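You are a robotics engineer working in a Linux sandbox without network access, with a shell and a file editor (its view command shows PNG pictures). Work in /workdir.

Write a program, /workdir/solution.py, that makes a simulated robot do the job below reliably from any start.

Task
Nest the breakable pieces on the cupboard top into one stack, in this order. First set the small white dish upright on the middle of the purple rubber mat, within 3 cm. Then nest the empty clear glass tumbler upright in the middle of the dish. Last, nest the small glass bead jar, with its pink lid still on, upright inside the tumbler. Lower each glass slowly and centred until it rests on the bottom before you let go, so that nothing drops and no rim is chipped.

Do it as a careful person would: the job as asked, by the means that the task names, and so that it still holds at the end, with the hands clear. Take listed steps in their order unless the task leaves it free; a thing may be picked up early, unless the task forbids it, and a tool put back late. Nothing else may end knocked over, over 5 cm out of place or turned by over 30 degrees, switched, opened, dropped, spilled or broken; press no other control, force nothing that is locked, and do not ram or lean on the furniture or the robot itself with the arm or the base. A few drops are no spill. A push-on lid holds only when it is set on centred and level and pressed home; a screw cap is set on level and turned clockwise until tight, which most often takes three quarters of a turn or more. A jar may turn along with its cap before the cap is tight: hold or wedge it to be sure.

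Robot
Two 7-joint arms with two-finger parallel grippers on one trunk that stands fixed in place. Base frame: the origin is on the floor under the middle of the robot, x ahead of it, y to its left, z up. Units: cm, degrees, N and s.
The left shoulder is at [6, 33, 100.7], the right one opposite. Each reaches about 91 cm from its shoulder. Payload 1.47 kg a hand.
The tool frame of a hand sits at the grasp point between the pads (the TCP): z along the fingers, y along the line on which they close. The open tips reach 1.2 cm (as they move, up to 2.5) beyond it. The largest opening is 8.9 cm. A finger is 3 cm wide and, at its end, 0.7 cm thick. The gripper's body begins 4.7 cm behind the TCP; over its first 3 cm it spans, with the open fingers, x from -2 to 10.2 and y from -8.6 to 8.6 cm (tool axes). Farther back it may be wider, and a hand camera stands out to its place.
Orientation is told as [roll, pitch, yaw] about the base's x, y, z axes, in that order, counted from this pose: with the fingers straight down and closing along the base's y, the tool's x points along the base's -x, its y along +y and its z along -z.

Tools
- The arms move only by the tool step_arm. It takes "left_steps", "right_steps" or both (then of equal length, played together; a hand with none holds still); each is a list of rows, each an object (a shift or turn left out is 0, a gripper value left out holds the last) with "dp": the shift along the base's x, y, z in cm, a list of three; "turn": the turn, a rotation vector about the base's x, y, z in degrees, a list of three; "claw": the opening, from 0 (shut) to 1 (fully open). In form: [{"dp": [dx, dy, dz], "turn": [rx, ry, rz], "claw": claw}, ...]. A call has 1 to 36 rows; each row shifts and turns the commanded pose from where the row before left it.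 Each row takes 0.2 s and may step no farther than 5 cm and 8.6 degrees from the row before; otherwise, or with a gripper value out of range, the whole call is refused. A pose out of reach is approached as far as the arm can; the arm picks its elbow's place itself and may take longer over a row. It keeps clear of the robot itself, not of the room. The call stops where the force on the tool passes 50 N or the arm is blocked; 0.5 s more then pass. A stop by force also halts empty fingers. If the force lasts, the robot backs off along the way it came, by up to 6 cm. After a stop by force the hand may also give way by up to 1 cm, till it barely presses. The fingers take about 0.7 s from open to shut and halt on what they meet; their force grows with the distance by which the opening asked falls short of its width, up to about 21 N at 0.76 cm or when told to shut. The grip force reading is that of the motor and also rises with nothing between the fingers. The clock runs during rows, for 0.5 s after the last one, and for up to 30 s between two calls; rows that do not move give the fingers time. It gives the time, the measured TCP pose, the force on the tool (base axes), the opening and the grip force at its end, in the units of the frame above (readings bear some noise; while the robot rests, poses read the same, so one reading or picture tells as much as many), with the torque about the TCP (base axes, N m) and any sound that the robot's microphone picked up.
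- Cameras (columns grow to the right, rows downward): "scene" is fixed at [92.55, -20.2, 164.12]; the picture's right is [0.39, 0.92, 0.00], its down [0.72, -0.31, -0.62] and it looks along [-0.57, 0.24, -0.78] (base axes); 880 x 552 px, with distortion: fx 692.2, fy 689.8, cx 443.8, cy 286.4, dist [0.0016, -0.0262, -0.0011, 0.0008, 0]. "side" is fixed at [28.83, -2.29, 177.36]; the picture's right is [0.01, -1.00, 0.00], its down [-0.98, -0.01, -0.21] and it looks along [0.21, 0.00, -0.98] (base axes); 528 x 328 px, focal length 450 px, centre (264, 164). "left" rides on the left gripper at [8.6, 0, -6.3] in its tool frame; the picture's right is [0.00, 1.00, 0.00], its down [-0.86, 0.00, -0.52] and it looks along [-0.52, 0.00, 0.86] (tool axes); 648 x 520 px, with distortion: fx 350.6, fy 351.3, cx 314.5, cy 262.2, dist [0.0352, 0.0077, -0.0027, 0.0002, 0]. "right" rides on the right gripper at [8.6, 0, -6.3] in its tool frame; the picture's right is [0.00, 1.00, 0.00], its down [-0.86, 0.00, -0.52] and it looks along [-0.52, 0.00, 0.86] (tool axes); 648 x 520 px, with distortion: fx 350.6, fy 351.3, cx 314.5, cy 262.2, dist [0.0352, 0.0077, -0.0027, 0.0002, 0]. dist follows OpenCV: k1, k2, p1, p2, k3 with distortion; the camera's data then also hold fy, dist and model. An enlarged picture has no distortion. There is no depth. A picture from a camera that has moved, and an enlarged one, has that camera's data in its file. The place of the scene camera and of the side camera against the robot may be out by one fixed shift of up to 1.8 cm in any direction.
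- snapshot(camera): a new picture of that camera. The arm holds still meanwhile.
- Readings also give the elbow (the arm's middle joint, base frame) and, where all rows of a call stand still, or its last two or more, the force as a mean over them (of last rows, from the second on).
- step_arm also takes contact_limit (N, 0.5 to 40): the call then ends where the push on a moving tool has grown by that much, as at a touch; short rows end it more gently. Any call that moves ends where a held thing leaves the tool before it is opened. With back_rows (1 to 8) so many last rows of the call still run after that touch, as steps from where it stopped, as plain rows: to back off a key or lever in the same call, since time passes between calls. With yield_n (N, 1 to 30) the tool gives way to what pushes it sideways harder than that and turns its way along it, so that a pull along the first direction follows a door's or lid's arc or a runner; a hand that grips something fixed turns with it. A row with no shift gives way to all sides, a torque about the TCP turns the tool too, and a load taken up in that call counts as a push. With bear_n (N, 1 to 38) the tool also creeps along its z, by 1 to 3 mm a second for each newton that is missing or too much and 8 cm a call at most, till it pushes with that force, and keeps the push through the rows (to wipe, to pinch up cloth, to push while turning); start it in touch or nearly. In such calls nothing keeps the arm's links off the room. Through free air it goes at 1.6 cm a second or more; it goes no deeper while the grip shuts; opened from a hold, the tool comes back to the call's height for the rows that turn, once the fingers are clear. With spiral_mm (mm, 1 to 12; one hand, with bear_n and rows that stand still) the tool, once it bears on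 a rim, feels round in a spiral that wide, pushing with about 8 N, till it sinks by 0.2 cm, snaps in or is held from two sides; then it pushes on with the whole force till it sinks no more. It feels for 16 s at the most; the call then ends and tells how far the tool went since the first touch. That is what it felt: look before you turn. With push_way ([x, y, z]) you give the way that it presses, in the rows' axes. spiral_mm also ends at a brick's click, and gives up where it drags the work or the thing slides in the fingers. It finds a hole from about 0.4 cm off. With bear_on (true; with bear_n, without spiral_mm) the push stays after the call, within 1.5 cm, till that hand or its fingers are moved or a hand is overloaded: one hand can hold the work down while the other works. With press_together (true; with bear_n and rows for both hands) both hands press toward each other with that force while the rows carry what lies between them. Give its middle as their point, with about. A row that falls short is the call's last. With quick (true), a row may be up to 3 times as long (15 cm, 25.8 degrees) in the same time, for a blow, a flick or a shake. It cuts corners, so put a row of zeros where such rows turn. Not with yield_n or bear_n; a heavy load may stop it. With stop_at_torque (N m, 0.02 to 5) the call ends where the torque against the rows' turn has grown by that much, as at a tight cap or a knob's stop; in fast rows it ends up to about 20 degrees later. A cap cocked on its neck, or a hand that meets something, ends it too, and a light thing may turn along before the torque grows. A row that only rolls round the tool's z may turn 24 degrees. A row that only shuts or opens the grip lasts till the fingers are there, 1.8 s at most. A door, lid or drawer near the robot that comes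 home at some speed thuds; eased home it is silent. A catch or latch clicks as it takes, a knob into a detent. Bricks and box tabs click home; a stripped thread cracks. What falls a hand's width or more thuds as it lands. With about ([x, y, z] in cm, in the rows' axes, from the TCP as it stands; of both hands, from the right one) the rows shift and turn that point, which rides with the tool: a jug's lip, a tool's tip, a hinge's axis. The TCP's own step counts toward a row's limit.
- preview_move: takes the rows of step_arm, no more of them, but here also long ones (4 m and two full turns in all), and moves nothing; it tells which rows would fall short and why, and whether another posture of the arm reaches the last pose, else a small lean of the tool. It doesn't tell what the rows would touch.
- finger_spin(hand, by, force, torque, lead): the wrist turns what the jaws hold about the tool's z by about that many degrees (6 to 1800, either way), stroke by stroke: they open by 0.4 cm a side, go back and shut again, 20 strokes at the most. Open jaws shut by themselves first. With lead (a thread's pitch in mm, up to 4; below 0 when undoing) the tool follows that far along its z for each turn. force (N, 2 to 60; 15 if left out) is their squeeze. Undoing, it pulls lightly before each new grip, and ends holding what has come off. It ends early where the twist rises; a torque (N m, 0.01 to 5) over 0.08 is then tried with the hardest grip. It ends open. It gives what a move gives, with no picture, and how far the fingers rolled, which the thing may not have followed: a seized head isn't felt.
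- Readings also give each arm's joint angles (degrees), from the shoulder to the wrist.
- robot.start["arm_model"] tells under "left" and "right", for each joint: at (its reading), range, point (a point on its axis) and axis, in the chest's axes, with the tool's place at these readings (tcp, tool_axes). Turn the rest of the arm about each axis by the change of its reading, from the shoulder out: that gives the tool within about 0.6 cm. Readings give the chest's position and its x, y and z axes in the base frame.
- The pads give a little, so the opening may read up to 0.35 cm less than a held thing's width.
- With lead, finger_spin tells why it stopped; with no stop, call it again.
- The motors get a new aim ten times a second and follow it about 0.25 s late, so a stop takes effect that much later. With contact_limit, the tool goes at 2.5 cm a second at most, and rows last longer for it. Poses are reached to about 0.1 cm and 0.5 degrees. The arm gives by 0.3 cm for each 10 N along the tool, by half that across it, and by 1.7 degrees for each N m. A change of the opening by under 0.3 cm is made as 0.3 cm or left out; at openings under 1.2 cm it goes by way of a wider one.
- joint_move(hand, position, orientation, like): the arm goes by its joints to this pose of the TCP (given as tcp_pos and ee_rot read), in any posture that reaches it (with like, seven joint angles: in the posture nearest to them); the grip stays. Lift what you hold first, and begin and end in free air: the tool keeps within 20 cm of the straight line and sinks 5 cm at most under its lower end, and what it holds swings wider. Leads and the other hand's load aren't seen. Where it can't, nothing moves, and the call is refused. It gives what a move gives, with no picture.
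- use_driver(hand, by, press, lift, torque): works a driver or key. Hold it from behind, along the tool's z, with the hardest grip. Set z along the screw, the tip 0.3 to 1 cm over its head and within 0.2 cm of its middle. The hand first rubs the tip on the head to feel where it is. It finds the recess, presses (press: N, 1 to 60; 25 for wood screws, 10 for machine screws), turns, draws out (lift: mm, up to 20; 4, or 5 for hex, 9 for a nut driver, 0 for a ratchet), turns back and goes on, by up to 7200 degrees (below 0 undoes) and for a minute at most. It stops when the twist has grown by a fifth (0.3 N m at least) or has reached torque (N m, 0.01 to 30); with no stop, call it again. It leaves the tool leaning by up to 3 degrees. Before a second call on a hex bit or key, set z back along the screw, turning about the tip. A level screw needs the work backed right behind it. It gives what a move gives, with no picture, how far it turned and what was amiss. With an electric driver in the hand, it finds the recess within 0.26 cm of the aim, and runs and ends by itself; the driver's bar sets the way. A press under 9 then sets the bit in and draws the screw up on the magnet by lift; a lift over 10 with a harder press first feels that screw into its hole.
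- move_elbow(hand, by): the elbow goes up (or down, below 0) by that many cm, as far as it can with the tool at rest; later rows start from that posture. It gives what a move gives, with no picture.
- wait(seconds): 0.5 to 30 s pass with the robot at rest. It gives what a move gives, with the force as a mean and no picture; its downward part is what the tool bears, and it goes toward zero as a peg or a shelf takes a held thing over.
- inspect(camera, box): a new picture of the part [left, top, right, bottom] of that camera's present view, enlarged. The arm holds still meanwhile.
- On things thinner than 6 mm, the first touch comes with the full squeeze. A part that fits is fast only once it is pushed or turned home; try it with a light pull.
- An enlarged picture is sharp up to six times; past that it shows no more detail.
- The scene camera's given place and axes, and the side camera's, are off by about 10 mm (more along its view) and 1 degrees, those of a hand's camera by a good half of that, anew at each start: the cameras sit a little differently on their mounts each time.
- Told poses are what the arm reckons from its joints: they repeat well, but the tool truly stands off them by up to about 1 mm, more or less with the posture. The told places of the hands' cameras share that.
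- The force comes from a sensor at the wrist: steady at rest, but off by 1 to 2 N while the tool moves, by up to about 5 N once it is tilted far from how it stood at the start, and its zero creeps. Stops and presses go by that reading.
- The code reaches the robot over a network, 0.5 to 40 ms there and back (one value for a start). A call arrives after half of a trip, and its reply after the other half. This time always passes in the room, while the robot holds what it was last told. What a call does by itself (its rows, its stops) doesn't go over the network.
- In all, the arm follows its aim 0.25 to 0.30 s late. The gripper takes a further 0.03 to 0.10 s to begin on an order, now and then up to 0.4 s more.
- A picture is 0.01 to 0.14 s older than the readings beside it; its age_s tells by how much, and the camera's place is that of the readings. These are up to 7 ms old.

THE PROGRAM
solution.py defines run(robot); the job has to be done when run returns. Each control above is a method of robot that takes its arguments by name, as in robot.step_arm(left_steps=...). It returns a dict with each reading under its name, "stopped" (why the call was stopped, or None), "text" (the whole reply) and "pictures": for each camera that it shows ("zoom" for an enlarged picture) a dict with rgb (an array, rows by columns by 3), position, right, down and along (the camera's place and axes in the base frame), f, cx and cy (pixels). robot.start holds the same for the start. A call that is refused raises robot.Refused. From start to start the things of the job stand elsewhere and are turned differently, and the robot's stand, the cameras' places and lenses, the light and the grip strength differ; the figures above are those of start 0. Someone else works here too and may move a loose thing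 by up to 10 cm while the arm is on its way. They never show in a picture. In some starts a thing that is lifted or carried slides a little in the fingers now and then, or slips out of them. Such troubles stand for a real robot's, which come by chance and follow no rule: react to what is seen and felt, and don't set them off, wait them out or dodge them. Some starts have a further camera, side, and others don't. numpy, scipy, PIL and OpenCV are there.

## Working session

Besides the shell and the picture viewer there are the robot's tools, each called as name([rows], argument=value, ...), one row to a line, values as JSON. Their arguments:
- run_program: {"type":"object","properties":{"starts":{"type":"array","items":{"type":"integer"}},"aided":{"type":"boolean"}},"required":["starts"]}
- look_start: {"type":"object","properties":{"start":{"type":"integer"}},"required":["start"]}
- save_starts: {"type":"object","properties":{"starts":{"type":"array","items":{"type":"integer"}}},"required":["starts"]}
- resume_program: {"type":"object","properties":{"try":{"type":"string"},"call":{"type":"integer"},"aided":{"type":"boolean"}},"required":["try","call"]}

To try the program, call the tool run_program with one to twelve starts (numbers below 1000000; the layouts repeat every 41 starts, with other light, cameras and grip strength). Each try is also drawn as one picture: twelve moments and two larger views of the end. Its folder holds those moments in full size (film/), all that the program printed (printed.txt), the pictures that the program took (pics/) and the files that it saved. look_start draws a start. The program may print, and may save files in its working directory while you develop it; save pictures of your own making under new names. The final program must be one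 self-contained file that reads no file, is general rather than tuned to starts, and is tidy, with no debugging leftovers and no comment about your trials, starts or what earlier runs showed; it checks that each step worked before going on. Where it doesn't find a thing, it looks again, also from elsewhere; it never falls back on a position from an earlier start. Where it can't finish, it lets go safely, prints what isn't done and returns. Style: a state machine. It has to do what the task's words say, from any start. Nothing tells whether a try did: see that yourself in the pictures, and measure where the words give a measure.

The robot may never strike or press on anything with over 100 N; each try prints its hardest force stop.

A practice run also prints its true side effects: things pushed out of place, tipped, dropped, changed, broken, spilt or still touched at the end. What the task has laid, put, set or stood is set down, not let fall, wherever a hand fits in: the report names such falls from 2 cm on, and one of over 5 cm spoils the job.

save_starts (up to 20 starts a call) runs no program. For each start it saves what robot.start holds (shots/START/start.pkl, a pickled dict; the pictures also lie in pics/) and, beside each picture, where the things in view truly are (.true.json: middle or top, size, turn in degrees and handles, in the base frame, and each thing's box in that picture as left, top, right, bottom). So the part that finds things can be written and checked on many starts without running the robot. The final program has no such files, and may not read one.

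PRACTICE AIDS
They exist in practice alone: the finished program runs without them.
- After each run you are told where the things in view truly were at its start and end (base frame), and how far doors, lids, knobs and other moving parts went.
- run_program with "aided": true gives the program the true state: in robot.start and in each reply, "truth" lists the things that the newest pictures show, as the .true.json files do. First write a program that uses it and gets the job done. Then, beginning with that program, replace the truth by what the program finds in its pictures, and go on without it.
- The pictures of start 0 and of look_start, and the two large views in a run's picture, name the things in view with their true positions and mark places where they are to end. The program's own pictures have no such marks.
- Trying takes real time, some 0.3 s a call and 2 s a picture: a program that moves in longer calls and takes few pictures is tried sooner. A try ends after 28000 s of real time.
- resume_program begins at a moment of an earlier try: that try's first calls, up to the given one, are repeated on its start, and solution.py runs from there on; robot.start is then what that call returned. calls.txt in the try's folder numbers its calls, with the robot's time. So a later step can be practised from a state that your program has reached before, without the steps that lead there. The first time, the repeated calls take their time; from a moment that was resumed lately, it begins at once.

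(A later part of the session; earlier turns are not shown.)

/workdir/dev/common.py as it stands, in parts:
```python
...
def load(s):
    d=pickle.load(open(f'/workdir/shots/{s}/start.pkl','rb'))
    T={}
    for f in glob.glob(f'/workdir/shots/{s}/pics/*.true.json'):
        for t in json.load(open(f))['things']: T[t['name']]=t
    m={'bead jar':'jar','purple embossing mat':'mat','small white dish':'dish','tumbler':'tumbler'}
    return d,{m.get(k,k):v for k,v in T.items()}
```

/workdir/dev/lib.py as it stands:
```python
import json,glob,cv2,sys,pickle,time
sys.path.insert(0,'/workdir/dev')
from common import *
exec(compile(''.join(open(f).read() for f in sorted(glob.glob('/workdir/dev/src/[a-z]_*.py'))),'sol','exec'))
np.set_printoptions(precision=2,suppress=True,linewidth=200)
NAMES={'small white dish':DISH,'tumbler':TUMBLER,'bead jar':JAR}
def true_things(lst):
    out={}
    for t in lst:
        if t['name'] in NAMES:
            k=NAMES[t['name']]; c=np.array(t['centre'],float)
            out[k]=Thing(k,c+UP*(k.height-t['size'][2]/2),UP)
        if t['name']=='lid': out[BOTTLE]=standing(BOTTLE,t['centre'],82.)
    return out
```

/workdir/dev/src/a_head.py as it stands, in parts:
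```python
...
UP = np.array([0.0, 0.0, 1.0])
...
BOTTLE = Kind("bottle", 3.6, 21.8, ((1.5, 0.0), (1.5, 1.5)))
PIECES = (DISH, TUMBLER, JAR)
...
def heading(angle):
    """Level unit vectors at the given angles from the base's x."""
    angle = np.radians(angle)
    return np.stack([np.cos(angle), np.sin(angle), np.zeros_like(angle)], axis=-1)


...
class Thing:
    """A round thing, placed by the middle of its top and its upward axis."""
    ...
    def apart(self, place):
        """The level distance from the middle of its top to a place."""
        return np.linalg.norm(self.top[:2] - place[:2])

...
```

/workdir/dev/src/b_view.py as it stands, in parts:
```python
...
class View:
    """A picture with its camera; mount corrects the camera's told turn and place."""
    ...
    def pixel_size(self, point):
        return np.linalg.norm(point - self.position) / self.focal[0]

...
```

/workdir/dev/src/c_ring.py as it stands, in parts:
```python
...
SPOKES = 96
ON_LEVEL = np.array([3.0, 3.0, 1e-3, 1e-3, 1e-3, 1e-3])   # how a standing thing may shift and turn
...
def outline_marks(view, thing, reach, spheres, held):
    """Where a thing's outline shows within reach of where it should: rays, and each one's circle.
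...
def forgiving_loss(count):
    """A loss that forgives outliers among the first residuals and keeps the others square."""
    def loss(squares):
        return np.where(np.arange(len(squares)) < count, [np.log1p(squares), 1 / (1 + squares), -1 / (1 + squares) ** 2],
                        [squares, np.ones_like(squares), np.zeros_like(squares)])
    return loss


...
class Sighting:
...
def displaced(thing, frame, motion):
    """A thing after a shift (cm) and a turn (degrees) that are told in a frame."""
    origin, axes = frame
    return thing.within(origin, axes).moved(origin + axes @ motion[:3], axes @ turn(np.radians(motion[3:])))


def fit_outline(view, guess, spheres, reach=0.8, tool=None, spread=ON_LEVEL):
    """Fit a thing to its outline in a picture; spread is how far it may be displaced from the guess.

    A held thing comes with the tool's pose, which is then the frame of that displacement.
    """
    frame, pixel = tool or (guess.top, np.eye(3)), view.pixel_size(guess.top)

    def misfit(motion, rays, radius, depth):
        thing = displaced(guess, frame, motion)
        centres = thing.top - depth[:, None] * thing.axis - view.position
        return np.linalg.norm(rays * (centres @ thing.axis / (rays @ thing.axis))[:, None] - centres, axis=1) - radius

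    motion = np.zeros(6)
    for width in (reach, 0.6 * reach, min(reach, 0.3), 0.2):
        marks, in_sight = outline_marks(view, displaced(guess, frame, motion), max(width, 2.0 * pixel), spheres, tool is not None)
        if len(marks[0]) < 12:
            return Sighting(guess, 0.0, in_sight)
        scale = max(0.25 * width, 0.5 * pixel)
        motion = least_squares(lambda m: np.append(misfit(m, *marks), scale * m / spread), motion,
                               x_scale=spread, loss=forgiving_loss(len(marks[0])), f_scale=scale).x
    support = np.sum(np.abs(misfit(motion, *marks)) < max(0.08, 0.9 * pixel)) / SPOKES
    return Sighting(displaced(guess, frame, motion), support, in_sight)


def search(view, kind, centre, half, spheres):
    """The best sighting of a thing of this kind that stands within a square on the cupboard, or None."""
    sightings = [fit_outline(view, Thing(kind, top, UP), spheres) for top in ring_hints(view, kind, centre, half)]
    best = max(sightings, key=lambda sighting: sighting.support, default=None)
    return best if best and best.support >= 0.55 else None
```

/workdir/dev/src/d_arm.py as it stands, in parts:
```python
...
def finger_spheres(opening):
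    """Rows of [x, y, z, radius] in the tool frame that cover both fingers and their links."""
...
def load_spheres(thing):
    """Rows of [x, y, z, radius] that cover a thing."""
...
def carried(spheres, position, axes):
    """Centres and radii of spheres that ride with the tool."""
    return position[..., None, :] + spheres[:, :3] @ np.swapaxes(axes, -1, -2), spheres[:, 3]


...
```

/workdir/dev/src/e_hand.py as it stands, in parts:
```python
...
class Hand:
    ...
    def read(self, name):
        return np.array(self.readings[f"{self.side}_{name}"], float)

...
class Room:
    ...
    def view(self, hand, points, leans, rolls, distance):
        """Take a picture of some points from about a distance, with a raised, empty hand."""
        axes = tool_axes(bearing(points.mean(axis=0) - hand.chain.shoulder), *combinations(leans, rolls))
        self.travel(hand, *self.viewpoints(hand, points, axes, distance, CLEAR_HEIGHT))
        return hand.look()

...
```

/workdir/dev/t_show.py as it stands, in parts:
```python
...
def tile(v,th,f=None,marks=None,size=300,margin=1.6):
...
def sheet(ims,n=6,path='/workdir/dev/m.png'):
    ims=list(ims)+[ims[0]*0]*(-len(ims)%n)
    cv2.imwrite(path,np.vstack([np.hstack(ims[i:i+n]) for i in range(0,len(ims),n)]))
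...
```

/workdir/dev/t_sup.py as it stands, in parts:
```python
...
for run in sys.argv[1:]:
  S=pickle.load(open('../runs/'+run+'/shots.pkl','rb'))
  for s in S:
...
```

```bash
cd /workdir; head -40 runs/015_start8/log.txt | cut -c1-190; echo; grep -c . runs/015_start4/log.txt; sed -n 5,36p runs/015_start4/log.txt | cut -c1-190; for s in 1 2 3 4 5 7 9 10 11; do echo == $s; grep -E "TRUE|load True|!!|look_again|seek_base|end;" runs/015_start$s/log.txt | awk '!/look_again/ || c++<3' | cut -c1-200; done; du -sh runs/015*; df -h . | tail -1
```

```text
   0.0 #0 orient None
   7.5 #2 calibrate None
  22.4 #12 calibrate None left [ 43.32  15.83 115.28] az -34 lean 5 [  7. -16.  14. 103.   5.  87.  37.]
  38.3 #25 calibrate None right [ 30.56  12.15 115.16] az 54 lean 15 [ 52.  -4.  10.  96.  -1.  73. -42.]
  38.3 #25 choose None right [ 30.56  12.15 115.16] az 54 lean 15 [ 52.  -4.  10.  96.  -1.  73. -42.]
  38.3 #25 survey None right [ 30.56  12.15 115.16] az 54 lean 15 [ 52.  -4.  10.  96.  -1.  73. -42.]
  46.8    #32 seen tumbler [-0.08 -0.22 -0.  ] d48 | jar [-0.1  -0.18  0.05] d57 |
  49.5    #35 seen tumbler [-0.   -0.16 -0.  ] d51 | jar [-0.06 -0.21  0.05] d53 | bottle [ 83.79  41.51 103.8 ] d44 |
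  53.3    #38 seen tumbler [-0.15 -0.15 -0.  ] d59 | jar [ 0.   -0.24  0.05] d70 |
  57.1    #41 seen tumbler [ 0.02 -0.14 -0.  ] d39 |
  59.6    #44 seen dish [ 0.01 -0.13 -0.  ] d45 | tumbler [ 0.01 -0.07 -0.  ] d38 | jar [-0.04 -0.14  0.05] d35 |
  59.6 #44 choose None left [ 57.    35.45 114.67] az 3 lean 25 [ -5. -13.   2. 110.   1.  58.  -0.]
  70.6 #51 approach dish right [56.77 15.92 95.24] az -20 lean 22 [ 46.  45.   8.  58. -28.  72. -12.]
  70.6    #52 seen dish [-0.16  0.1  -0.  ] d21 |
  73.7    #54 seen
  73.7 #54 look_again dish right [58.16 15.65 91.11] az -21 lean 22 [ 45.  48.   7.  59. -28.  67. -10.]
  76.8    #57 seen dish [-0.09 -0.   -0.  ] d34 | tumbler [-0.08  0.05 -0.  ] d37 |
  76.8 #57 choose dish right [ 58.56   8.   109.51] az 38 lean 30 [28. 15. 11. 89. -4. 46.  3.]
  88.7 #64 approach dish right [56.67 16.06 95.28] az -20 lean 22 [ 47.  45.   6.  58. -26.  71. -12.]
  88.7    #65 seen dish [-0.16  0.09 -0.  ] d21 |
  91.8    #67 seen
  91.8 #67 look_again dish right [58.16 15.64 91.07] az -20 lean 22 [ 46.  48.   5.  60. -27.  66. -11.]
  94.9    #70 seen dish [-0.08 -0.   -0.  ] d34 | tumbler [-0.08  0.06 -0.  ] d37 |
  94.9 #70 choose dish right [ 58.55   7.93 109.59] az 38 lean 30 [30. 15.  9. 89. -4. 46.  2.]
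 108.5 #77 approach dish right [56.63 16.1  95.24] az -20 lean 22 [ 47.  45.   6.  59. -27.  71. -11.]
 108.5    #78 seen dish [-0.14  0.1  -0.  ] d21 |
 111.6    #80 seen
 111.6 #80 look_again dish right [58.2  15.65 91.05] az -20 lean 22 [ 46.  48.   5.  60. -27.  66. -11.]
 114.7    #83 seen dish [-0.08  0.   -0.  ] d34 | tumbler [-0.06  0.06 -0.  ] d37 |
 114.7 #83 choose dish right [ 58.57   7.98 109.59] az 38 lean 30 [30. 15. 10. 89. -4. 46.  2.]
 128.4 #90 approach dish right [56.72 16.12 95.25] az -20 lean 22 [ 47.  45.   6.  58. -26.  71. -12.]
 128.4    #91 seen dish [-0.14  0.09 -0.  ] d21 |
 131.6    #93 seen
 131.6 #93 look_again dish right [58.24 15.61 91.12] az -20 lean 22 [ 46.  48.   6.  60. -26.  67. -11.]
 134.6    #96 seen dish [-0.1   0.02 -0.  ] d34 | tumbler [-0.09  0.08 -0.  ] d36 |
 134.6 #96 choose dish right [ 58.48   7.97 109.53] az 37 lean 30 [30. 15.  9. 89. -4. 46.  3.]
 148.1 #103 approach dish right [56.67 16.06 95.27] az -20 lean 22 [ 47.  45.   6.  58. -26.  71. -12.]
 148.1    #104 seen dish [-0.14  0.11 -0.  ] d21 |
 151.2    #106 seen
 151.2 #106 look_again dish right [58.13 15.68 91.09] az -20 lean 22 [ 46.  48.   5.  60. -27.  67. -11.]

992
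  38.3 #25 choose None right [ 46.15   5.05 115.15] az 36 lean 15 [ 33.   4.  12.  86.  -3.  75. -42.]
  38.3 #25 survey None right [ 46.15   5.05 115.15] az 36 lean 15 [ 33.   4.  12.  86.  -3.  75. -42.]
  42.2    #28 seen dish [-0.47  0.02 -0.  ] d54 | tumbler [-0.1  -0.12 -0.  ] d54 | jar [-0.26  0.15  0.05] d45 | bottle [102.55  -1.59 103.8 ] d47 |
  42.2 #28 choose None right [ 67.24  -4.5  126.11] az 25 lean 45 [24. 11.  1. 75. -1. 48.  0.]
  55.2 #35 approach dish right [ 75.54 -28.62  95.27] az 70 lean 22 [-0. 43. -5. 61. 26. 71.  9.]
  55.2    #36 seen dish [ 0.02 -0.1  -0.  ] d21 | jar [ 0.26 -0.02  0.05] d31 |
  58.4    #38 seen dish [ 0.03 -0.06 -0.  ] d17 |
  62.0 #39 grip dish right [ 77.27 -25.18  85.99] az 69 lean 22 [ 3. 51. -4. 62. 27. 61.  9.]
  65.1       fit 0.4 [ 0.13 -0.    0.1 ] [ 1.35  0.29 -0.09] 0.69/0.77
  65.1    #42 load None top [ 0.03  0.14 -0.  ] tilt 0.0 true tilt,foot (0, 82.0) foot 82.00 w 0.69
  65.1    #43 TRUE in hand [ 0.11 -4.06  3.94] change [ 0. -0.  0.] down [-0.    0.37  0.93] tilt 1 w 0.69 F [-0.3, -0.3, -1.2] [0.0, -0.04, -0.01]
  68.6       fit 0.2 [0.   0.   0.02] [-0.03 -0.01  0.  ] 0.69/0.77
  68.6       fit 0.7 [-0.   -0.04  0.06] [ 0.16 -0.25  0.1 ] 0.68/0.79
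  68.6    #45 load False top [ 0.03  0.06 -0.01] tilt 0.2 true tilt,foot (1, 85.3) foot 85.39 w 0.69
  68.6 #45 carry dish right [ 77.29 -25.16  89.42] az 69 lean 22 [ 3. 50. -4. 59. 26. 65. 10.]
  78.6 #49 centre dish right [50.53 -2.47 89.69] az 69 lean 22 [ 20.   9.  12. 125.  22.  31.  34.]
  78.6       fit 0.2 [0.   0.   0.01] [-0.03 -0.    0.  ] 0.33/0.77
  78.6       fit 0.7 [ 0.02 -0.02  0.07] [-0.01 -0.93  0.38] 0.73/0.78
  78.6       fit 0.7 [ 0.02 -0.02  0.06] [-0.06 -0.94  0.38] 0.73/0.77
  78.6       fit 0.7 [ 0.02 -0.02  0.07] [-0.02 -0.92  0.37] 0.73/0.78
  78.6       fit 0.7 [ 0.02 -0.02  0.07] [-0.   -0.92  0.37] 0.73/0.78
  78.6       fit 0.7 [ 0.02 -0.02  0.07] [-0.   -0.93  0.37] 0.73/0.78
  78.6       fit 0.7 [ 0.02 -0.02  0.07] [-0.01 -0.93  0.37] 0.73/0.78
  78.6       fit 0.7 [ 0.02 -0.02  0.07] [-0.02 -0.92  0.37] 0.73/0.78
  78.6       fit 0.7 [ 0.02 -0.02  0.07] [ 0.   -0.92  0.37] 0.73/0.78
  78.6       fit 0.7 [ 0.02 -0.02  0.07] [-0.   -0.92  0.37] 0.73/0.78
  78.6       fit 0.7 [ 0.02 -0.02  0.06] [-0.05 -0.95  0.38] 0.73/0.79
  78.6       fit 0.7 [ 0.02 -0.02  0.07] [-0.01 -0.93  0.38] 0.73/0.78
  78.6       fit 0.7 [ 0.02 -0.01  0.06] [-0.06 -0.96  0.38] 0.73/0.79
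  78.6       fit 0.7 [ 0.3   0.52 -0.31] [-0.23  0.69 -0.27] 0.52/0.74
  78.6    #50 load True top [ 0.    0.08 -0.  ] tilt 1.3 true tilt,foot (1, 85.5) foot 85.60 w 0.69
  78.6    #50 seen
== 1
  57.4 #41 look_again dish left [72.57 -0.42 91.14] az -60 lean 22 [24. 47. -0. 64. 16. 53. 45.]
  85.6    #59 TRUE in hand [-0.16 -4.11  3.95] change [-0. -0.  0.] down [-0.    0.37  0.93] tilt 0 w 0.68 F [-0.1, 0.0, -1.0] [0.01, 0.07, 0.01]
 138.2    #93 TRUE in hand [-0.43  0.06  2.32] change [-0.  0.  0.] down [-0.17  0.    0.99] tilt 0 w 7.81 F [0.4, 0.4, -2.9] [-0.05, 0.05, -0.01]
 196.6    #131 TRUE in hand [-4.32  0.02  4.59] change [-0.  0.  0.] down [-0.77 -0.    0.64] tilt 0 w 5.08 F [-0.1, 0.5, -0.9] [-0.05, 0.05, -0.05]
 209.9 #138 seek_base jar left [ 47.37   7.76 105.41] az 20 lean 50 [ 23. -14.  22. 130. -53.  53.  96.]
 250.3 end; real 419 s wall (np.float64(45.0), np.float64(75.16448533305086)) [array([ 0.01, -0.  , -0.01, -0.1 , -0.77,  1.23]), array([ 0.01,  0.01, -0.01,  0.45,  0.29, -0.29])]
== 2
  66.6    #46 TRUE in hand [ 0.11 -4.1   3.93] change [ 0. -0.  0.] down [0.   0.37 0.93] tilt 0 w 0.71 F [0.3, -0.2, -1.2] [-0.03, 0.05, 0.01]
 118.5    #80 TRUE in hand [-0.35  0.04  2.17] change [-0.  0.  0.] down [-0.17 -0.    0.99] tilt 0 w 7.89 F [0.3, 0.4, -2.8] [-0.07, 0.05, 0.0]
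 177.3    #118 TRUE in hand [-4.82 -0.02  3.82] change [-0. -0.  0.] down [-0.87 -0.    0.5 ] tilt 0 w 5.03 F [0.7, 0.0, -1.6] [-0.01, 0.05, 0.01]
 190.6 #125 seek_base jar left [ 55.88   3.56 105.37] az -30 lean 60 [-29.  -6.  52. 137. -32. -17.  32.]
 232.4 end; real 380 s wall (np.float64(45.0), np.float64(79.94367453966605)) [array([-0.01,  0.  ,  0.  , -0.12,  0.09,  0.97]), array([ 0.01,  0.  ,  0.  , -0.3 , -0.47, -1.06])]
== 3
  66.0    #43 TRUE in hand [-0.02 -4.05  4.1 ] change [-0. -0.  0.] down [0.   0.37 0.93] tilt 0 w 0.72 F [0.1, 0.1, -1.3] [-0.02, 0.06, -0.01]
 113.7 #72 look_again tumbler left [72.08 12.33 93.34] az 20 lean 40 [ 12.  29.  13.  94. -57.  39.  82.]
 131.2 #85 look_again tumbler left [72.11 12.28 93.35] az 20 lean 40 [ 12.  29.  13.  94. -57.  39.  82.]
 150.2 #98 look_again tumbler left [72.02 12.41 93.29] az 20 lean 40 [ 12.  29.  13.  95. -57.  38.  82.]
 174.1    #116 TRUE in hand [-1.64  0.04  2.02] change [-0.  0.  0.] down [-0.64  0.01  0.77] tilt 0 w 7.92 F [0.3, 0.2, -2.9] [-0.03, -0.01, -0.03]
 185.0 #123 seek_base tumbler left [49.83  9.87 94.89] az 20 lean 40 [ 19.  -4.  19. 134. -54.  41.  97.]
 241.9    #162 TRUE in hand [-2.21  0.04  5.95] change [-0.  0.  0.] down [-0.34  0.    0.94] tilt 0 w 5.05 F [0.0, 0.3, -1.1] [-0.07, 0.0, -0.01]
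 291.0 end; real 445 s wall (np.float64(45.0), np.float64(69.86191087754919)) [array([-0.01,  0.01, -0.  , -0.39,  0.32, -1.18]), array([ 0.  , -0.  , -0.  ,  0.26, -0.3 , -0.95])]
== 4
  65.1    #43 TRUE in hand [ 0.11 -4.06  3.94] change [ 0. -0.  0.] down [-0.    0.37  0.93] tilt 1 w 0.69 F [-0.3, -0.3, -1.2] [0.0, -0.04, -0.01]
  78.6    #50 load True top [ 0.    0.08 -0.  ] tilt 1.3 true tilt,foot (1, 85.5) foot 85.60 w 0.69
 117.3 #74 look_again tumbler left [78.17 20.87 93.09] az 40 lean 50 [  7.  41.  17.  80. -72.  55. 100.]
 135.0 #87 look_again tumbler left [78.17 20.87 93.01] az 40 lean 50 [  7.  41.  17.  80. -72.  55. 100.]
 152.5 #100 look_again tumbler left [78.11 20.92 93.01] az 40 lean 50 [  8.  41.  16.  80. -71.  55. 100.]
2719.1    #2003 TRUE in hand [-2.07 -0.01  2.03] change [-0. -0.  0.] down [-0.77  0.    0.64] tilt 0 w 7.89 F [0.8, 0.4, -1.1] [-0.17, 0.26, 0.03]
2732.5 #2010 seek_base tumbler left [52.51  2.28 95.2 ] az 40 lean 50 [ 22.  22.  34. 105. -64.  78. 123.]
2787.8    #2046 TRUE in hand [-0.81  0.09  6.08] change [-0.  0.  0.] down [-0.17  0.    0.99] tilt 0 w 5.04 F [0.6, 0.7, -1.9] [-0.09, 0.05, -0.04]
2798.2 #2053 seek_base jar right [ 52.29   2.24 105.34] az 20 lean 10 [32. 13.  7. 90. -5. 69. 21.]
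2844.2 end; real 3795 s wall (np.float64(44.75), np.float64(79.90685714661272)) [array([ 0.01,  0.  , -0.  ,  0.52,  0.08,  0.65]), array([-0.  , -0.01,  0.01, -0.  ,  0.04,  0.1 ])]
== 5
  60.5 #41 look_again dish left [ 62.21 -14.45  91.01] az -10 lean 22 [ 41.  44.   4.  70. -20.  49. -47.]
  90.1    #62 TRUE in hand [-0.04  4.2   4.09] change [-0.  0.  0.] down [-0.   -0.37  0.93] tilt 0 w 0.73 F [0.0, -0.2, -1.2] [0.08, -0.02, -0.01]
 142.4    #96 TRUE in hand [-0.45  0.03  2.22] change [-0.  0.  0.] down [-0.18 -0.    0.98] tilt 0 w 7.75 F [0.0, -0.4, -2.1] [0.07, 0.02, 0.02]
 199.7    #132 TRUE in hand [-2.18  0.03  5.99] change [-0.  0.  0.] down [-0.35  0.    0.94] tilt 0 w 5.08 F [0.2, -0.2, -0.6] [0.04, 0.08, 0.0]
 245.1 end; real 419 s wall (np.float64(45.0), np.float64(74.99475121567022)) [array([-0.  ,  0.  ,  0.  , -0.42,  0.31, -1.52]), array([ 0.  ,  0.01, -0.01,  0.47,  0.02, -0.11])]
== 7
  58.1 #41 look_again dish right [ 72.27 -18.66  91.18] az -70 lean 22 [ 15.  46.   7.  62. -28.  75.   8.]
  83.1    #59 TRUE in hand [-0.06 -4.18  4.02] change [-0. -0.  0.] down [-0.    0.37  0.93] tilt 0 w 0.72 F [-1.0, 0.1, -1.3] [-0.07, -0.13, -0.06]
 140.8    #93 TRUE in hand [-2.16 -0.06  1.87] change [-0. -0.  0.] down [-0.76 -0.    0.65] tilt 0 w 7.92 F [-0.7, -0.2, -2.2] [-0.01, -0.03, -0.05]
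 152.6 #100 seek_base tumbler right [52.07 -0.16 95.18] az 90 lean 50 [-41.  24.  70. 121.  42.  35. -99.]
 206.2    #136 TRUE in hand [-3.79 -0.1   5.12] change [-0. -0.  0.] down [-0.64 -0.    0.77] tilt 0 w 5.0 F [-0.9, -0.3, -0.9] [0.04, -0.06, -0.01]
 219.1 #143 seek_base jar right [ 51.61  -0.24 105.5 ] az 20 lean 40 [ 30.  -7.   7. 126. -26.  24.  38.]
 258.8 end; real 435 s wall (np.float64(45.0), np.float64(69.97065848122355)) [array([-0.  ,  0.01, -0.  , -0.25, -0.05,  0.98]), array([ 0.  ,  0.  ,  0.  ,  0.39, -0.38, -0.36])]
== 9
  80.6    #56 TRUE in hand [-0.11 -4.02  3.96] change [-0. -0.  0.] down [0.01 0.38 0.93] tilt 1 w 0.68 F [0.4, 0.3, -1.6] [-0.09, 0.06, 0.03]
 137.8    #90 TRUE in hand [-2.19  0.    2.03] change [-0.  0.  0.] down [-0.77  0.    0.64] tilt 0 w 7.75 F [-0.8, 1.1, -3.1] [-0.15, -0.1, -0.08]
 149.5 #97 seek_base tumbler left [55.27 10.87 95.25] az -30 lean 50 [-63.  13.  94. 145.  31. -18. -39.]
 205.7    #134 TRUE in hand [-3.02  0.02  5.73] change [-0.  0.  0.] down [-0.5  -0.    0.87] tilt 0 w 5.08 F [0.1, 0.6, -1.8] [-0.09, -0.01, -0.05]
 248.5 end; real 402 s wall (np.float64(45.0), np.float64(75.18120966703356)) [array([ 0.01,  0.01,  0.  ,  0.52, -0.18, -0.07]), array([ 0.01,  0.  ,  0.  ,  0.04,  0.42, -0.29])]
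== 10
  72.2    #53 TRUE in hand [0.02 4.05 3.96] change [0. 0. 0.] down [-0.   -0.37  0.93] tilt 0 w 0.62 F [-0.5, -0.3, -1.4] [0.08, -0.04, 0.04]
  80.4    #58 load True top [ 0.01 -0.09 -0.01] tilt 0.5 true tilt,foot (1, 85.6) foot 85.69 w 0.62
 125.2    #87 TRUE in hand [ 0.13 -0.06  2.33] change [ 0. -0.  0.] down [ 0.01 -0.    1.  ] tilt 0 w 7.76 F [-0.1, -0.2, -2.7] [0.03, -0.01, 0.0]
 186.8    #125 TRUE in hand [0.07 0.03 5.99] change [0. 0. 0.] down [-0.01  0.01  1.  ] tilt 0 w 5.07 F [0.1, -0.1, -1.3] [0.02, 0.0, -0.02]
 229.9 end; real 371 s wall (np.float64(45.5), np.float64(69.26564244861834)) [array([ 0.  , -0.01,  0.  ,  0.73, -0.41, -0.12]), array([ 0.  ,  0.  , -0.01, -0.05, -0.13,  0.1 ])]
== 11
  64.9    #43 TRUE in hand [ 0.05 -4.04  4.13] change [ 0. -0.  0.] down [-0.    0.38  0.93] tilt 0 w 0.65 F [-0.1, -0.3, -1.2] [0.02, 0.05, 0.02]
  72.3    #48 load True top [-0.02 -0.01 -0.03] tilt 0.7 true tilt,foot (0, 85.5) foot 85.57 w 0.65
 116.2    #77 TRUE in hand [ 0.17 -0.01  2.23] change [ 0. -0.  0.] down [ 0. -0.  1.] tilt 0 w 7.72 F [-0.3, -0.4, -2.7] [0.07, -0.04, 0.0]
 175.3    #115 TRUE in hand [-3.63 -0.08  5.3 ] change [-0. -0.  0.] down [-0.64 -0.    0.77] tilt 0 w 5.04 F [-0.3, -0.4, -1.4] [0.04, -0.03, 0.04]
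 187.9 #122 seek_base jar left [ 53.63   7.06 105.51] az -20 lean 40 [ 22. -12.   7. 132. -13.  20.  20.]
 225.0 end; real 366 s wall (np.float64(44.75), np.float64(80.1394994303575)) [array([-0.  ,  0.01,  0.01,  0.2 ,  0.2 , -0.68]), array([ 0.01,  0.  , -0.  ,  0.04, -0.54, -0.17])]
40M	runs/015_start1
36M	runs/015_start10
39M	runs/015_start11
39M	runs/015_start2
49M	runs/015_start3
645M	runs/015_start4
44M	runs/015_start5
45M	runs/015_start7
993M	runs/015_start8
42M	runs/015_start9
/dev/vda        252G  4.0G   78G   5% /
```

```bash
cd /workdir/dev; ls ../runs/015_start8 | head; ls ../runs/015_start8/pics | head -30; python - <<'EOF'
import pickle
S=pickle.load(open('../runs/015_start4/shots.pkl','rb'))
S=[s for s in S if s['n']<110 or s['n']>1990]
pickle.dump(S,open('../runs/015_start4/shots.pkl','wb'))
EOF
find ../runs/015_start4/pics ../runs/015_start8/pics -type f | sort | awk -F/ '{split($NF,a,"_"); if (a[1]+0>40) print}' | xargs rm -f
cat > t_near.py <<'EOF'
from t_show import *
ims=[]
for arg in sys.argv[1:]:
    run,ns=arg.split(':'); S=pickle.load(open('../runs/'+run+'/shots.pkl','rb'))
    for n in ns.split(','):
        s=next(s for s in S if s['n']==int(n))
        v=View(s['pic'],s['mount']); T=true_things(s['truth']); 
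        k=min((k for k in T if k is not BOTTLE),key=lambda k:np.linalg.norm(T[k].top-s['pose'][0])); th=T[k]
        sp=carried(finger_spheres(s['opening']),*s['pose'])
        f=fit_outline(v,th,sp); (rays,_,_),_=outline_marks(v,f.thing,.25,sp,False)
        im=tile(v,th,None,v.position+rays,size=480,margin=1.45)
        for q in []: pass
        cv2.putText(im,f"{run[4:]} {n} {f.support:.2f}/{f.in_sight:.2f} e{f.thing.apart(th.top):.2f}",(5,25),0,.7,(0,200,0),2); ims.append(im)
        r=np.linalg.norm((v.position+rays-f.thing.top)[:,:2],axis=1); print(run,n,np.round(r-k.ring,2))
sheet(ims,3)
EOF
python t_near.py 015_start1:41 015_start5:41 015_start7:41 015_start3:72 015_start4:74 014_start32:167
```

```text
calls.txt
film
film.png
log.txt
pics
printed.txt
solution.py
000_left.json
000_left.png
000_right.json
000_right.png
000_scene.json
000_scene.png
000_side.json
000_side.png
008_left.json
008_left.png
011_left.json
011_left.png
015_left.json
015_left.png
023_right.json
023_right.png
027_right.json
027_right.png
030_right.json
030_right.png
039_left.json
039_left.png
043_left.json
043_left.png
046_left.json
046_left.png
050_left.json
050_left.png
053_left.json
053_left.png
015_start1 41 [ 0.09  0.09  0.09 -0.16 -0.16 -0.15 -0.15 -0.15 -0.14 -0.12 -0.11 -0.1  -0.08 -0.07 -0.06 -0.06 -0.05 -0.04 -0.02 -0.01 -0.01  0.01  0.02  0.03  0.04 -0.1   0.06  0.04  0.06  0.02  0.05  0.01  0.01
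  0.    0.16 -0.01 -0.02 -0.01 -0.01 -0.19 -0.16 -0.18 -0.19 -0.15 -0.09 -0.09 -0.08 -0.07 -0.23 -0.24 -0.03 -0.01 -0.01  0.01  0.02  0.02  0.02  0.04  0.04  0.04  0.05  0.06  0.06  0.07  0.07  0.08]
015_start5 41 [-0.04  0.    0.16 -0.03 -0.04 -0.04 -0.04 -0.05 -0.06 -0.06 -0.06 -0.01 -0.01 -0.    0.   -0.   -0.    0.   -0.    0.    0.01  0.    0.    0.01  0.    0.    0.01  0.   -0.    0.    0.   -0.    0.
  0.    0.   -0.   -0.   -0.01  0.   -0.   -0.01 -0.01 -0.01 -0.   -0.   -0.01 -0.01 -0.01 -0.01 -0.01 -0.01 -0.02 -0.   -0.02 -0.01 -0.01 -0.01 -0.02 -0.02 -0.01 -0.01 -0.02]
015_start7 41 [-0.06 -0.06 -0.05 -0.05 -0.05 -0.04 -0.04 -0.04 -0.03 -0.03 -0.22 -0.21 -0.21 -0.2  -0.19 -0.19 -0.17 -0.17 -0.15 -0.14 -0.01 -0.    0.    0.01 -0.01  0.    0.01 -0.    0.01  0.   -0.02 -0.02 -0.02
 -0.03 -0.02 -0.01 -0.03 -0.04 -0.03 -0.01  0.    0.04 -0.01 -0.03 -0.03 -0.03 -0.06 -0.03 -0.05 -0.06 -0.04 -0.06 -0.06 -0.07 -0.08 -0.08 -0.08 -0.09 -0.1  -0.1  -0.12 -0.09 -0.09 -0.12 -0.12 -0.06
 -0.21 -0.2  -0.06 -0.07 -0.07 -0.06 -0.07 -0.06 -0.06 -0.06 -0.06]
015_start3 72 [-0.05 -0.04 -0.03 -0.04 -0.03 -0.03 -0.03 -0.02 -0.02 -0.02 -0.02 -0.01 -0.01 -0.   -0.   -0.01 -0.02 -0.   -0.01 -0.01 -0.02 -0.01 -0.01 -0.01 -0.01 -0.02 -0.01 -0.02 -0.01 -0.01 -0.02 -0.03 -0.03
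 -0.03 -0.04 -0.04 -0.05 -0.05 -0.05 -0.06 -0.07 -0.07 -0.07 -0.08 -0.08 -0.08 -0.09 -0.09 -0.09 -0.1  -0.11 -0.12 -0.12 -0.12 -0.11 -0.13 -0.15 -0.16 -0.17 -0.18 -0.19 -0.19 -0.19 -0.18 -0.19 -0.17
 -0.16 -0.21 -0.19 -0.18 -0.18 -0.18 -0.18 -0.17 -0.16 -0.15 -0.15 -0.15 -0.15 -0.15 -0.14 -0.14 -0.13 -0.12 -0.12 -0.11 -0.1  -0.1  -0.09 -0.08 -0.07 -0.07 -0.07 -0.06 -0.05 -0.05]
015_start4 74 [-0.18 -0.17 -0.17 -0.16 -0.15 -0.13 -0.13 -0.12 -0.12 -0.1  -0.1  -0.09 -0.08 -0.06 -0.07 -0.06 -0.05 -0.05 -0.05 -0.04 -0.03 -0.02 -0.01 -0.02 -0.02 -0.01 -0.01 -0.01 -0.   -0.   -0.    0.    0.
  0.   -0.   -0.    0.   -0.   -0.01 -0.   -0.01 -0.01  0.   -0.   -0.   -0.01 -0.02 -0.02 -0.02 -0.02 -0.02 -0.03 -0.03 -0.04 -0.05 -0.06 -0.06 -0.07 -0.07 -0.08 -0.12 -0.13 -0.12 -0.13 -0.14 -0.15
 -0.14 -0.16 -0.17 -0.17 -0.17 -0.18 -0.18 -0.18 -0.2  -0.18 -0.18 -0.18 -0.21 -0.23 -0.24 -0.25 -0.25 -0.25 -0.22 -0.22 -0.22 -0.22 -0.22 -0.22 -0.21 -0.21 -0.21 -0.2  -0.2  -0.19]
014_start32 167 [-0.04 -0.04 -0.03 -0.02 -0.02 -0.02 -0.02 -0.03 -0.03 -0.02 -0.01 -0.   -0.   -0.   -0.    0.    0.01  0.01  0.01  0.   -0.   -0.   -0.   -0.   -0.01 -0.01 -0.01 -0.01 -0.01 -0.01 -0.02 -0.02 -0.03
 -0.03 -0.04 -0.05 -0.06 -0.07 -0.08 -0.08 -0.1  -0.1  -0.1  -0.11 -0.12 -0.12 -0.12 -0.13 -0.13 -0.14 -0.15 -0.16 -0.16 -0.18 -0.18 -0.19 -0.2  -0.2  -0.22 -0.22 -0.21 -0.23 -0.23 -0.22 -0.24 -0.23
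 -0.24 -0.24 -0.24 -0.23 -0.23 -0.22 -0.22 -0.21 -0.19 -0.19 -0.18 -0.18 -0.18 -0.16 -0.16 -0.15 -0.14 -0.13 -0.12 -0.11 -0.11 -0.1  -0.1  -0.09 -0.08 -0.07 -0.06 -0.05]
```

View /workdir/dev/m.png

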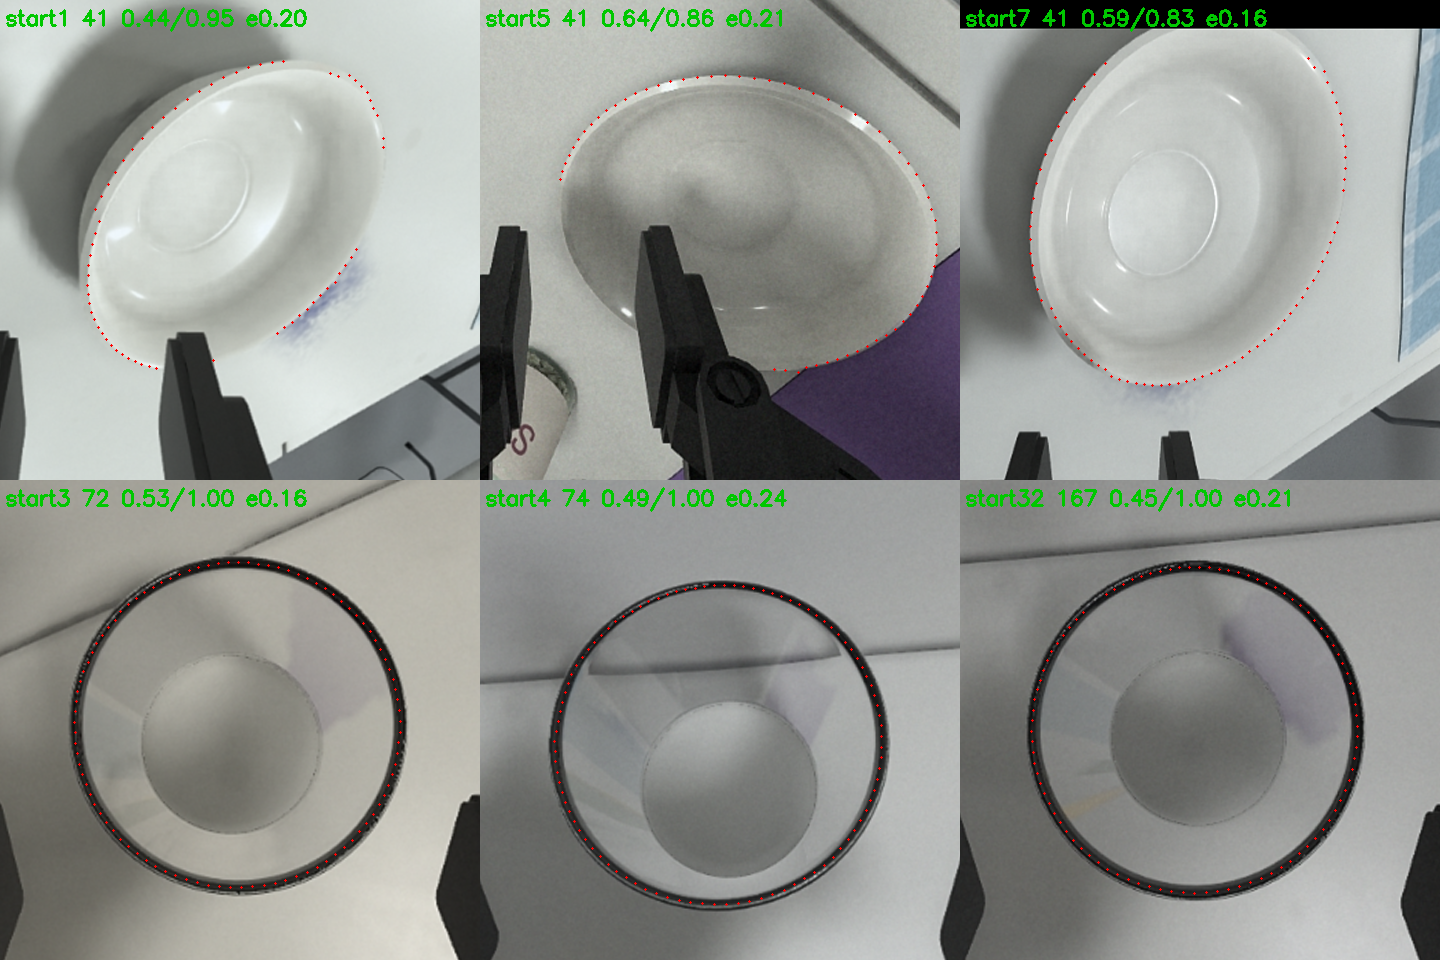

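```bash
cd /workdir/dev; python - <<'EOF'
p='src/c_ring.py'; s=open(p).read()
a=s.index("def fit_outline"); b=s.index("def search(")
s=s[:a]+'''def fit_outline(view, guess, spheres, reach=0.8, tool=None, spread=ON_LEVEL):
    """Fit a thing to its outline in a picture; spread is how far it may be displaced from the guess.

    A held thing comes with the tool's pose, which is then the frame of that displacement.
    The last of the fitted values lets a rounded rim look a little wider or narrower than it is.
    """
    frame, pixel = tool or (guess.top, np.eye(3)), view.pixel_size(guess.top)
    spread = np.append(spread, 0.03)

    def posed(values):
        return displaced(guess, frame, values[:6])

    def misfit(values, rays, radius, depth):
        thing = posed(values)
        centres = thing.top - depth[:, None] * thing.axis - view.position
        return np.linalg.norm(rays * (centres @ thing.axis / (rays @ thing.axis))[:, None] - centres, axis=1) - radius - values[6]

    values = np.zeros(7)
    for width in (reach, 0.6 * reach, min(reach, 0.3), 0.25):
        marks, in_sight = outline_marks(view, posed(values), max(width, 2.0 * pixel), spheres, tool is not None)
        if len(marks[0]) < 12:
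            return Sighting(guess, 0.0, in_sight)
        scale = max(0.25 * width, 0.5 * pixel)
        values = least_squares(lambda v: np.append(misfit(v, *marks), scale * v / spread), values,
                               x_scale=spread, loss=forgiving_loss(len(marks[0])), f_scale=scale).x
    return Sighting(posed(values), np.sum(np.abs(misfit(values, *marks)) < max(0.1, 0.9 * pixel)) / SPOKES, in_sight)


'''+s[b:]
open(p,'w').write(s)
EOF
cat > t_sup.py <<'EOF'
from t_show import *
rng=np.random.default_rng(0); R={}
for run in sorted(glob.glob('../runs/01[4-9]*/shots.pkl')):
  S=pickle.load(open(run,'rb'))
  for s in S:
    v=View(s['pic'],s['mount']); T=true_things(s['truth'] or [])
    sp=finger_spheres(s['opening']); T.pop(BOTTLE,None)
    if s['load']:
        k={x.name:x for x in PIECES}[s['load'][0]]; sp=np.vstack([sp,load_spheres(Thing(k,*s['load'][1:]))]); T.pop(k,None)
    for k,th in T.items():
        g=Thing(k,th.top+[*rng.normal(0,.15,2),0],UP); sph=carried(sp,*s['pose'])
        f=fit_outline(v,g,sph); d=np.linalg.norm(v.position-th.top)
        if f.in_sight<.28: continue
        # false fit: the thing is really 1.5..6 cm elsewhere
        g=Thing(k,th.top+rng.uniform(1.5,7)*heading(rng.uniform(0,360)),UP); w=fit_outline(v,g,sph)
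        R.setdefault((k.name,'near' if d<25 else 'mid' if d<42 else 'far'),[]).append((f.support,f.in_sight,f.thing.apart(th.top),f.sure,w.support*(w.thing.apart(th.top)>.5),w.sure*(w.thing.apart(th.top)>.5)))
        if not f.sure and f.in_sight>.4 or f.sure and f.thing.apart(th.top)>.3 and d<42 or w.sure and w.thing.apart(th.top)>.5: print(run[8:-10],s['n'],s['state'],k.name,'%.2f/%.2f e%.2f d%.0f wrong %.2f/%.2f e%.1f'%(f.support,f.in_sight,f.thing.apart(th.top),d,w.support,w.in_sight,w.thing.apart(th.top)))
for k,r in sorted(R.items()):
    r=np.array(r,float); q=r[:,0]/r[:,1]; print(k,len(r),'ratio',np.percentile(q,[0,5,50]),'err',np.percentile(r[r[:,3]>0,2],[50,90,100]),'wrong sup',np.percentile(r[:,4],[50,90,100]))
EOF
python t_sup.py
```

```text
014_start0 49 approach dish 0.51/0.94 e0.07 d18 wrong 0.00/1.00 e6.6
014_start32 209 approach tumbler 0.35/0.67 e0.30 d30 wrong 0.00/0.34 e3.1
015_start1 41 approach dish 0.47/0.95 e0.20 d16 wrong 0.11/0.90 e3.5
015_start1 54 approach jar 0.28/0.33 e0.39 d33 wrong 0.00/0.44 e3.0
015_start10 80 approach dish 0.48/0.67 e0.33 d37 wrong 0.10/0.69 e4.4
015_start10 82 approach dish 0.25/0.51 e0.18 d35 wrong 0.09/0.53 e5.7
015_start10 82 approach tumbler 0.93/1.00 e0.33 d13 wrong 0.09/0.93 e3.1
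015_start10 82 approach jar 0.44/0.62 e0.34 d20 wrong 0.07/0.74 e4.3
015_start10 94 centre dish 0.57/0.57 e0.34 d18 wrong 0.11/0.53 e2.1
015_start10 120 approach tumbler 0.32/0.75 e0.01 d22 wrong 0.09/0.65 e2.8
015_start10 120 approach jar 0.99/1.00 e0.30 d15 wrong 0.00/0.89 e6.4
015_start10 127 grip tumbler 0.21/0.62 e0.16 d21 wrong 0.00/0.38 e6.0
015_start2 28 survey dish 0.52/1.00 e0.09 d54 wrong 0.24/1.00 e2.8
015_start3 45 grip tumbler 0.30/0.35 e0.30 d30 wrong 0.00/0.47 e6.8
015_start4 38 approach jar 0.35/0.75 e0.27 d30 wrong 0.00/0.00 e6.9
015_start4 2039 approach tumbler 0.47/0.88 e0.34 d28 wrong 0.00/0.82 e6.8
015_start4 2048 grip dish 0.49/0.59 e0.33 d29 wrong 0.12/0.65 e1.3
('dish', 'far') 29 ratio [0.52 0.59 0.82] err [0.13 0.27 0.47] wrong sup [0.14 0.21 0.24]
('dish', 'mid') 89 ratio [0.39 0.68 0.91] err [0.13 0.22 0.33] wrong sup [0.09 0.18 0.24]
('dish', 'near') 48 ratio [0.49 0.61 0.85] err [0.09 0.21 0.34] wrong sup [0.11 0.17 0.26]
('jar', 'far') 30 ratio [0.86 0.91 0.99] err [0.14 0.25 0.32] wrong sup [0.   0.   0.09]
('jar', 'mid') 32 ratio [0.47 0.82 0.96] err [0.13 0.21 0.39] wrong sup [0.   0.   0.12]
('jar', 'near') 30 ratio [0.7  0.84 1.  ] err [0.11 0.29 0.34] wrong sup [0.   0.   0.25]
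('tumbler', 'far') 25 ratio [0.89 0.94 1.  ] err [0.14 0.3  0.39] wrong sup [0.   0.   0.08]
('tumbler', 'mid') 45 ratio [0.53 0.67 0.94] err [0.11 0.23 0.3 ] wrong sup [0.   0.13 0.22]
('tumbler', 'near') 48 ratio [0.33 0.67 0.99] err [0.12 0.24 0.33] wrong sup [0.   0.11 0.24]
```

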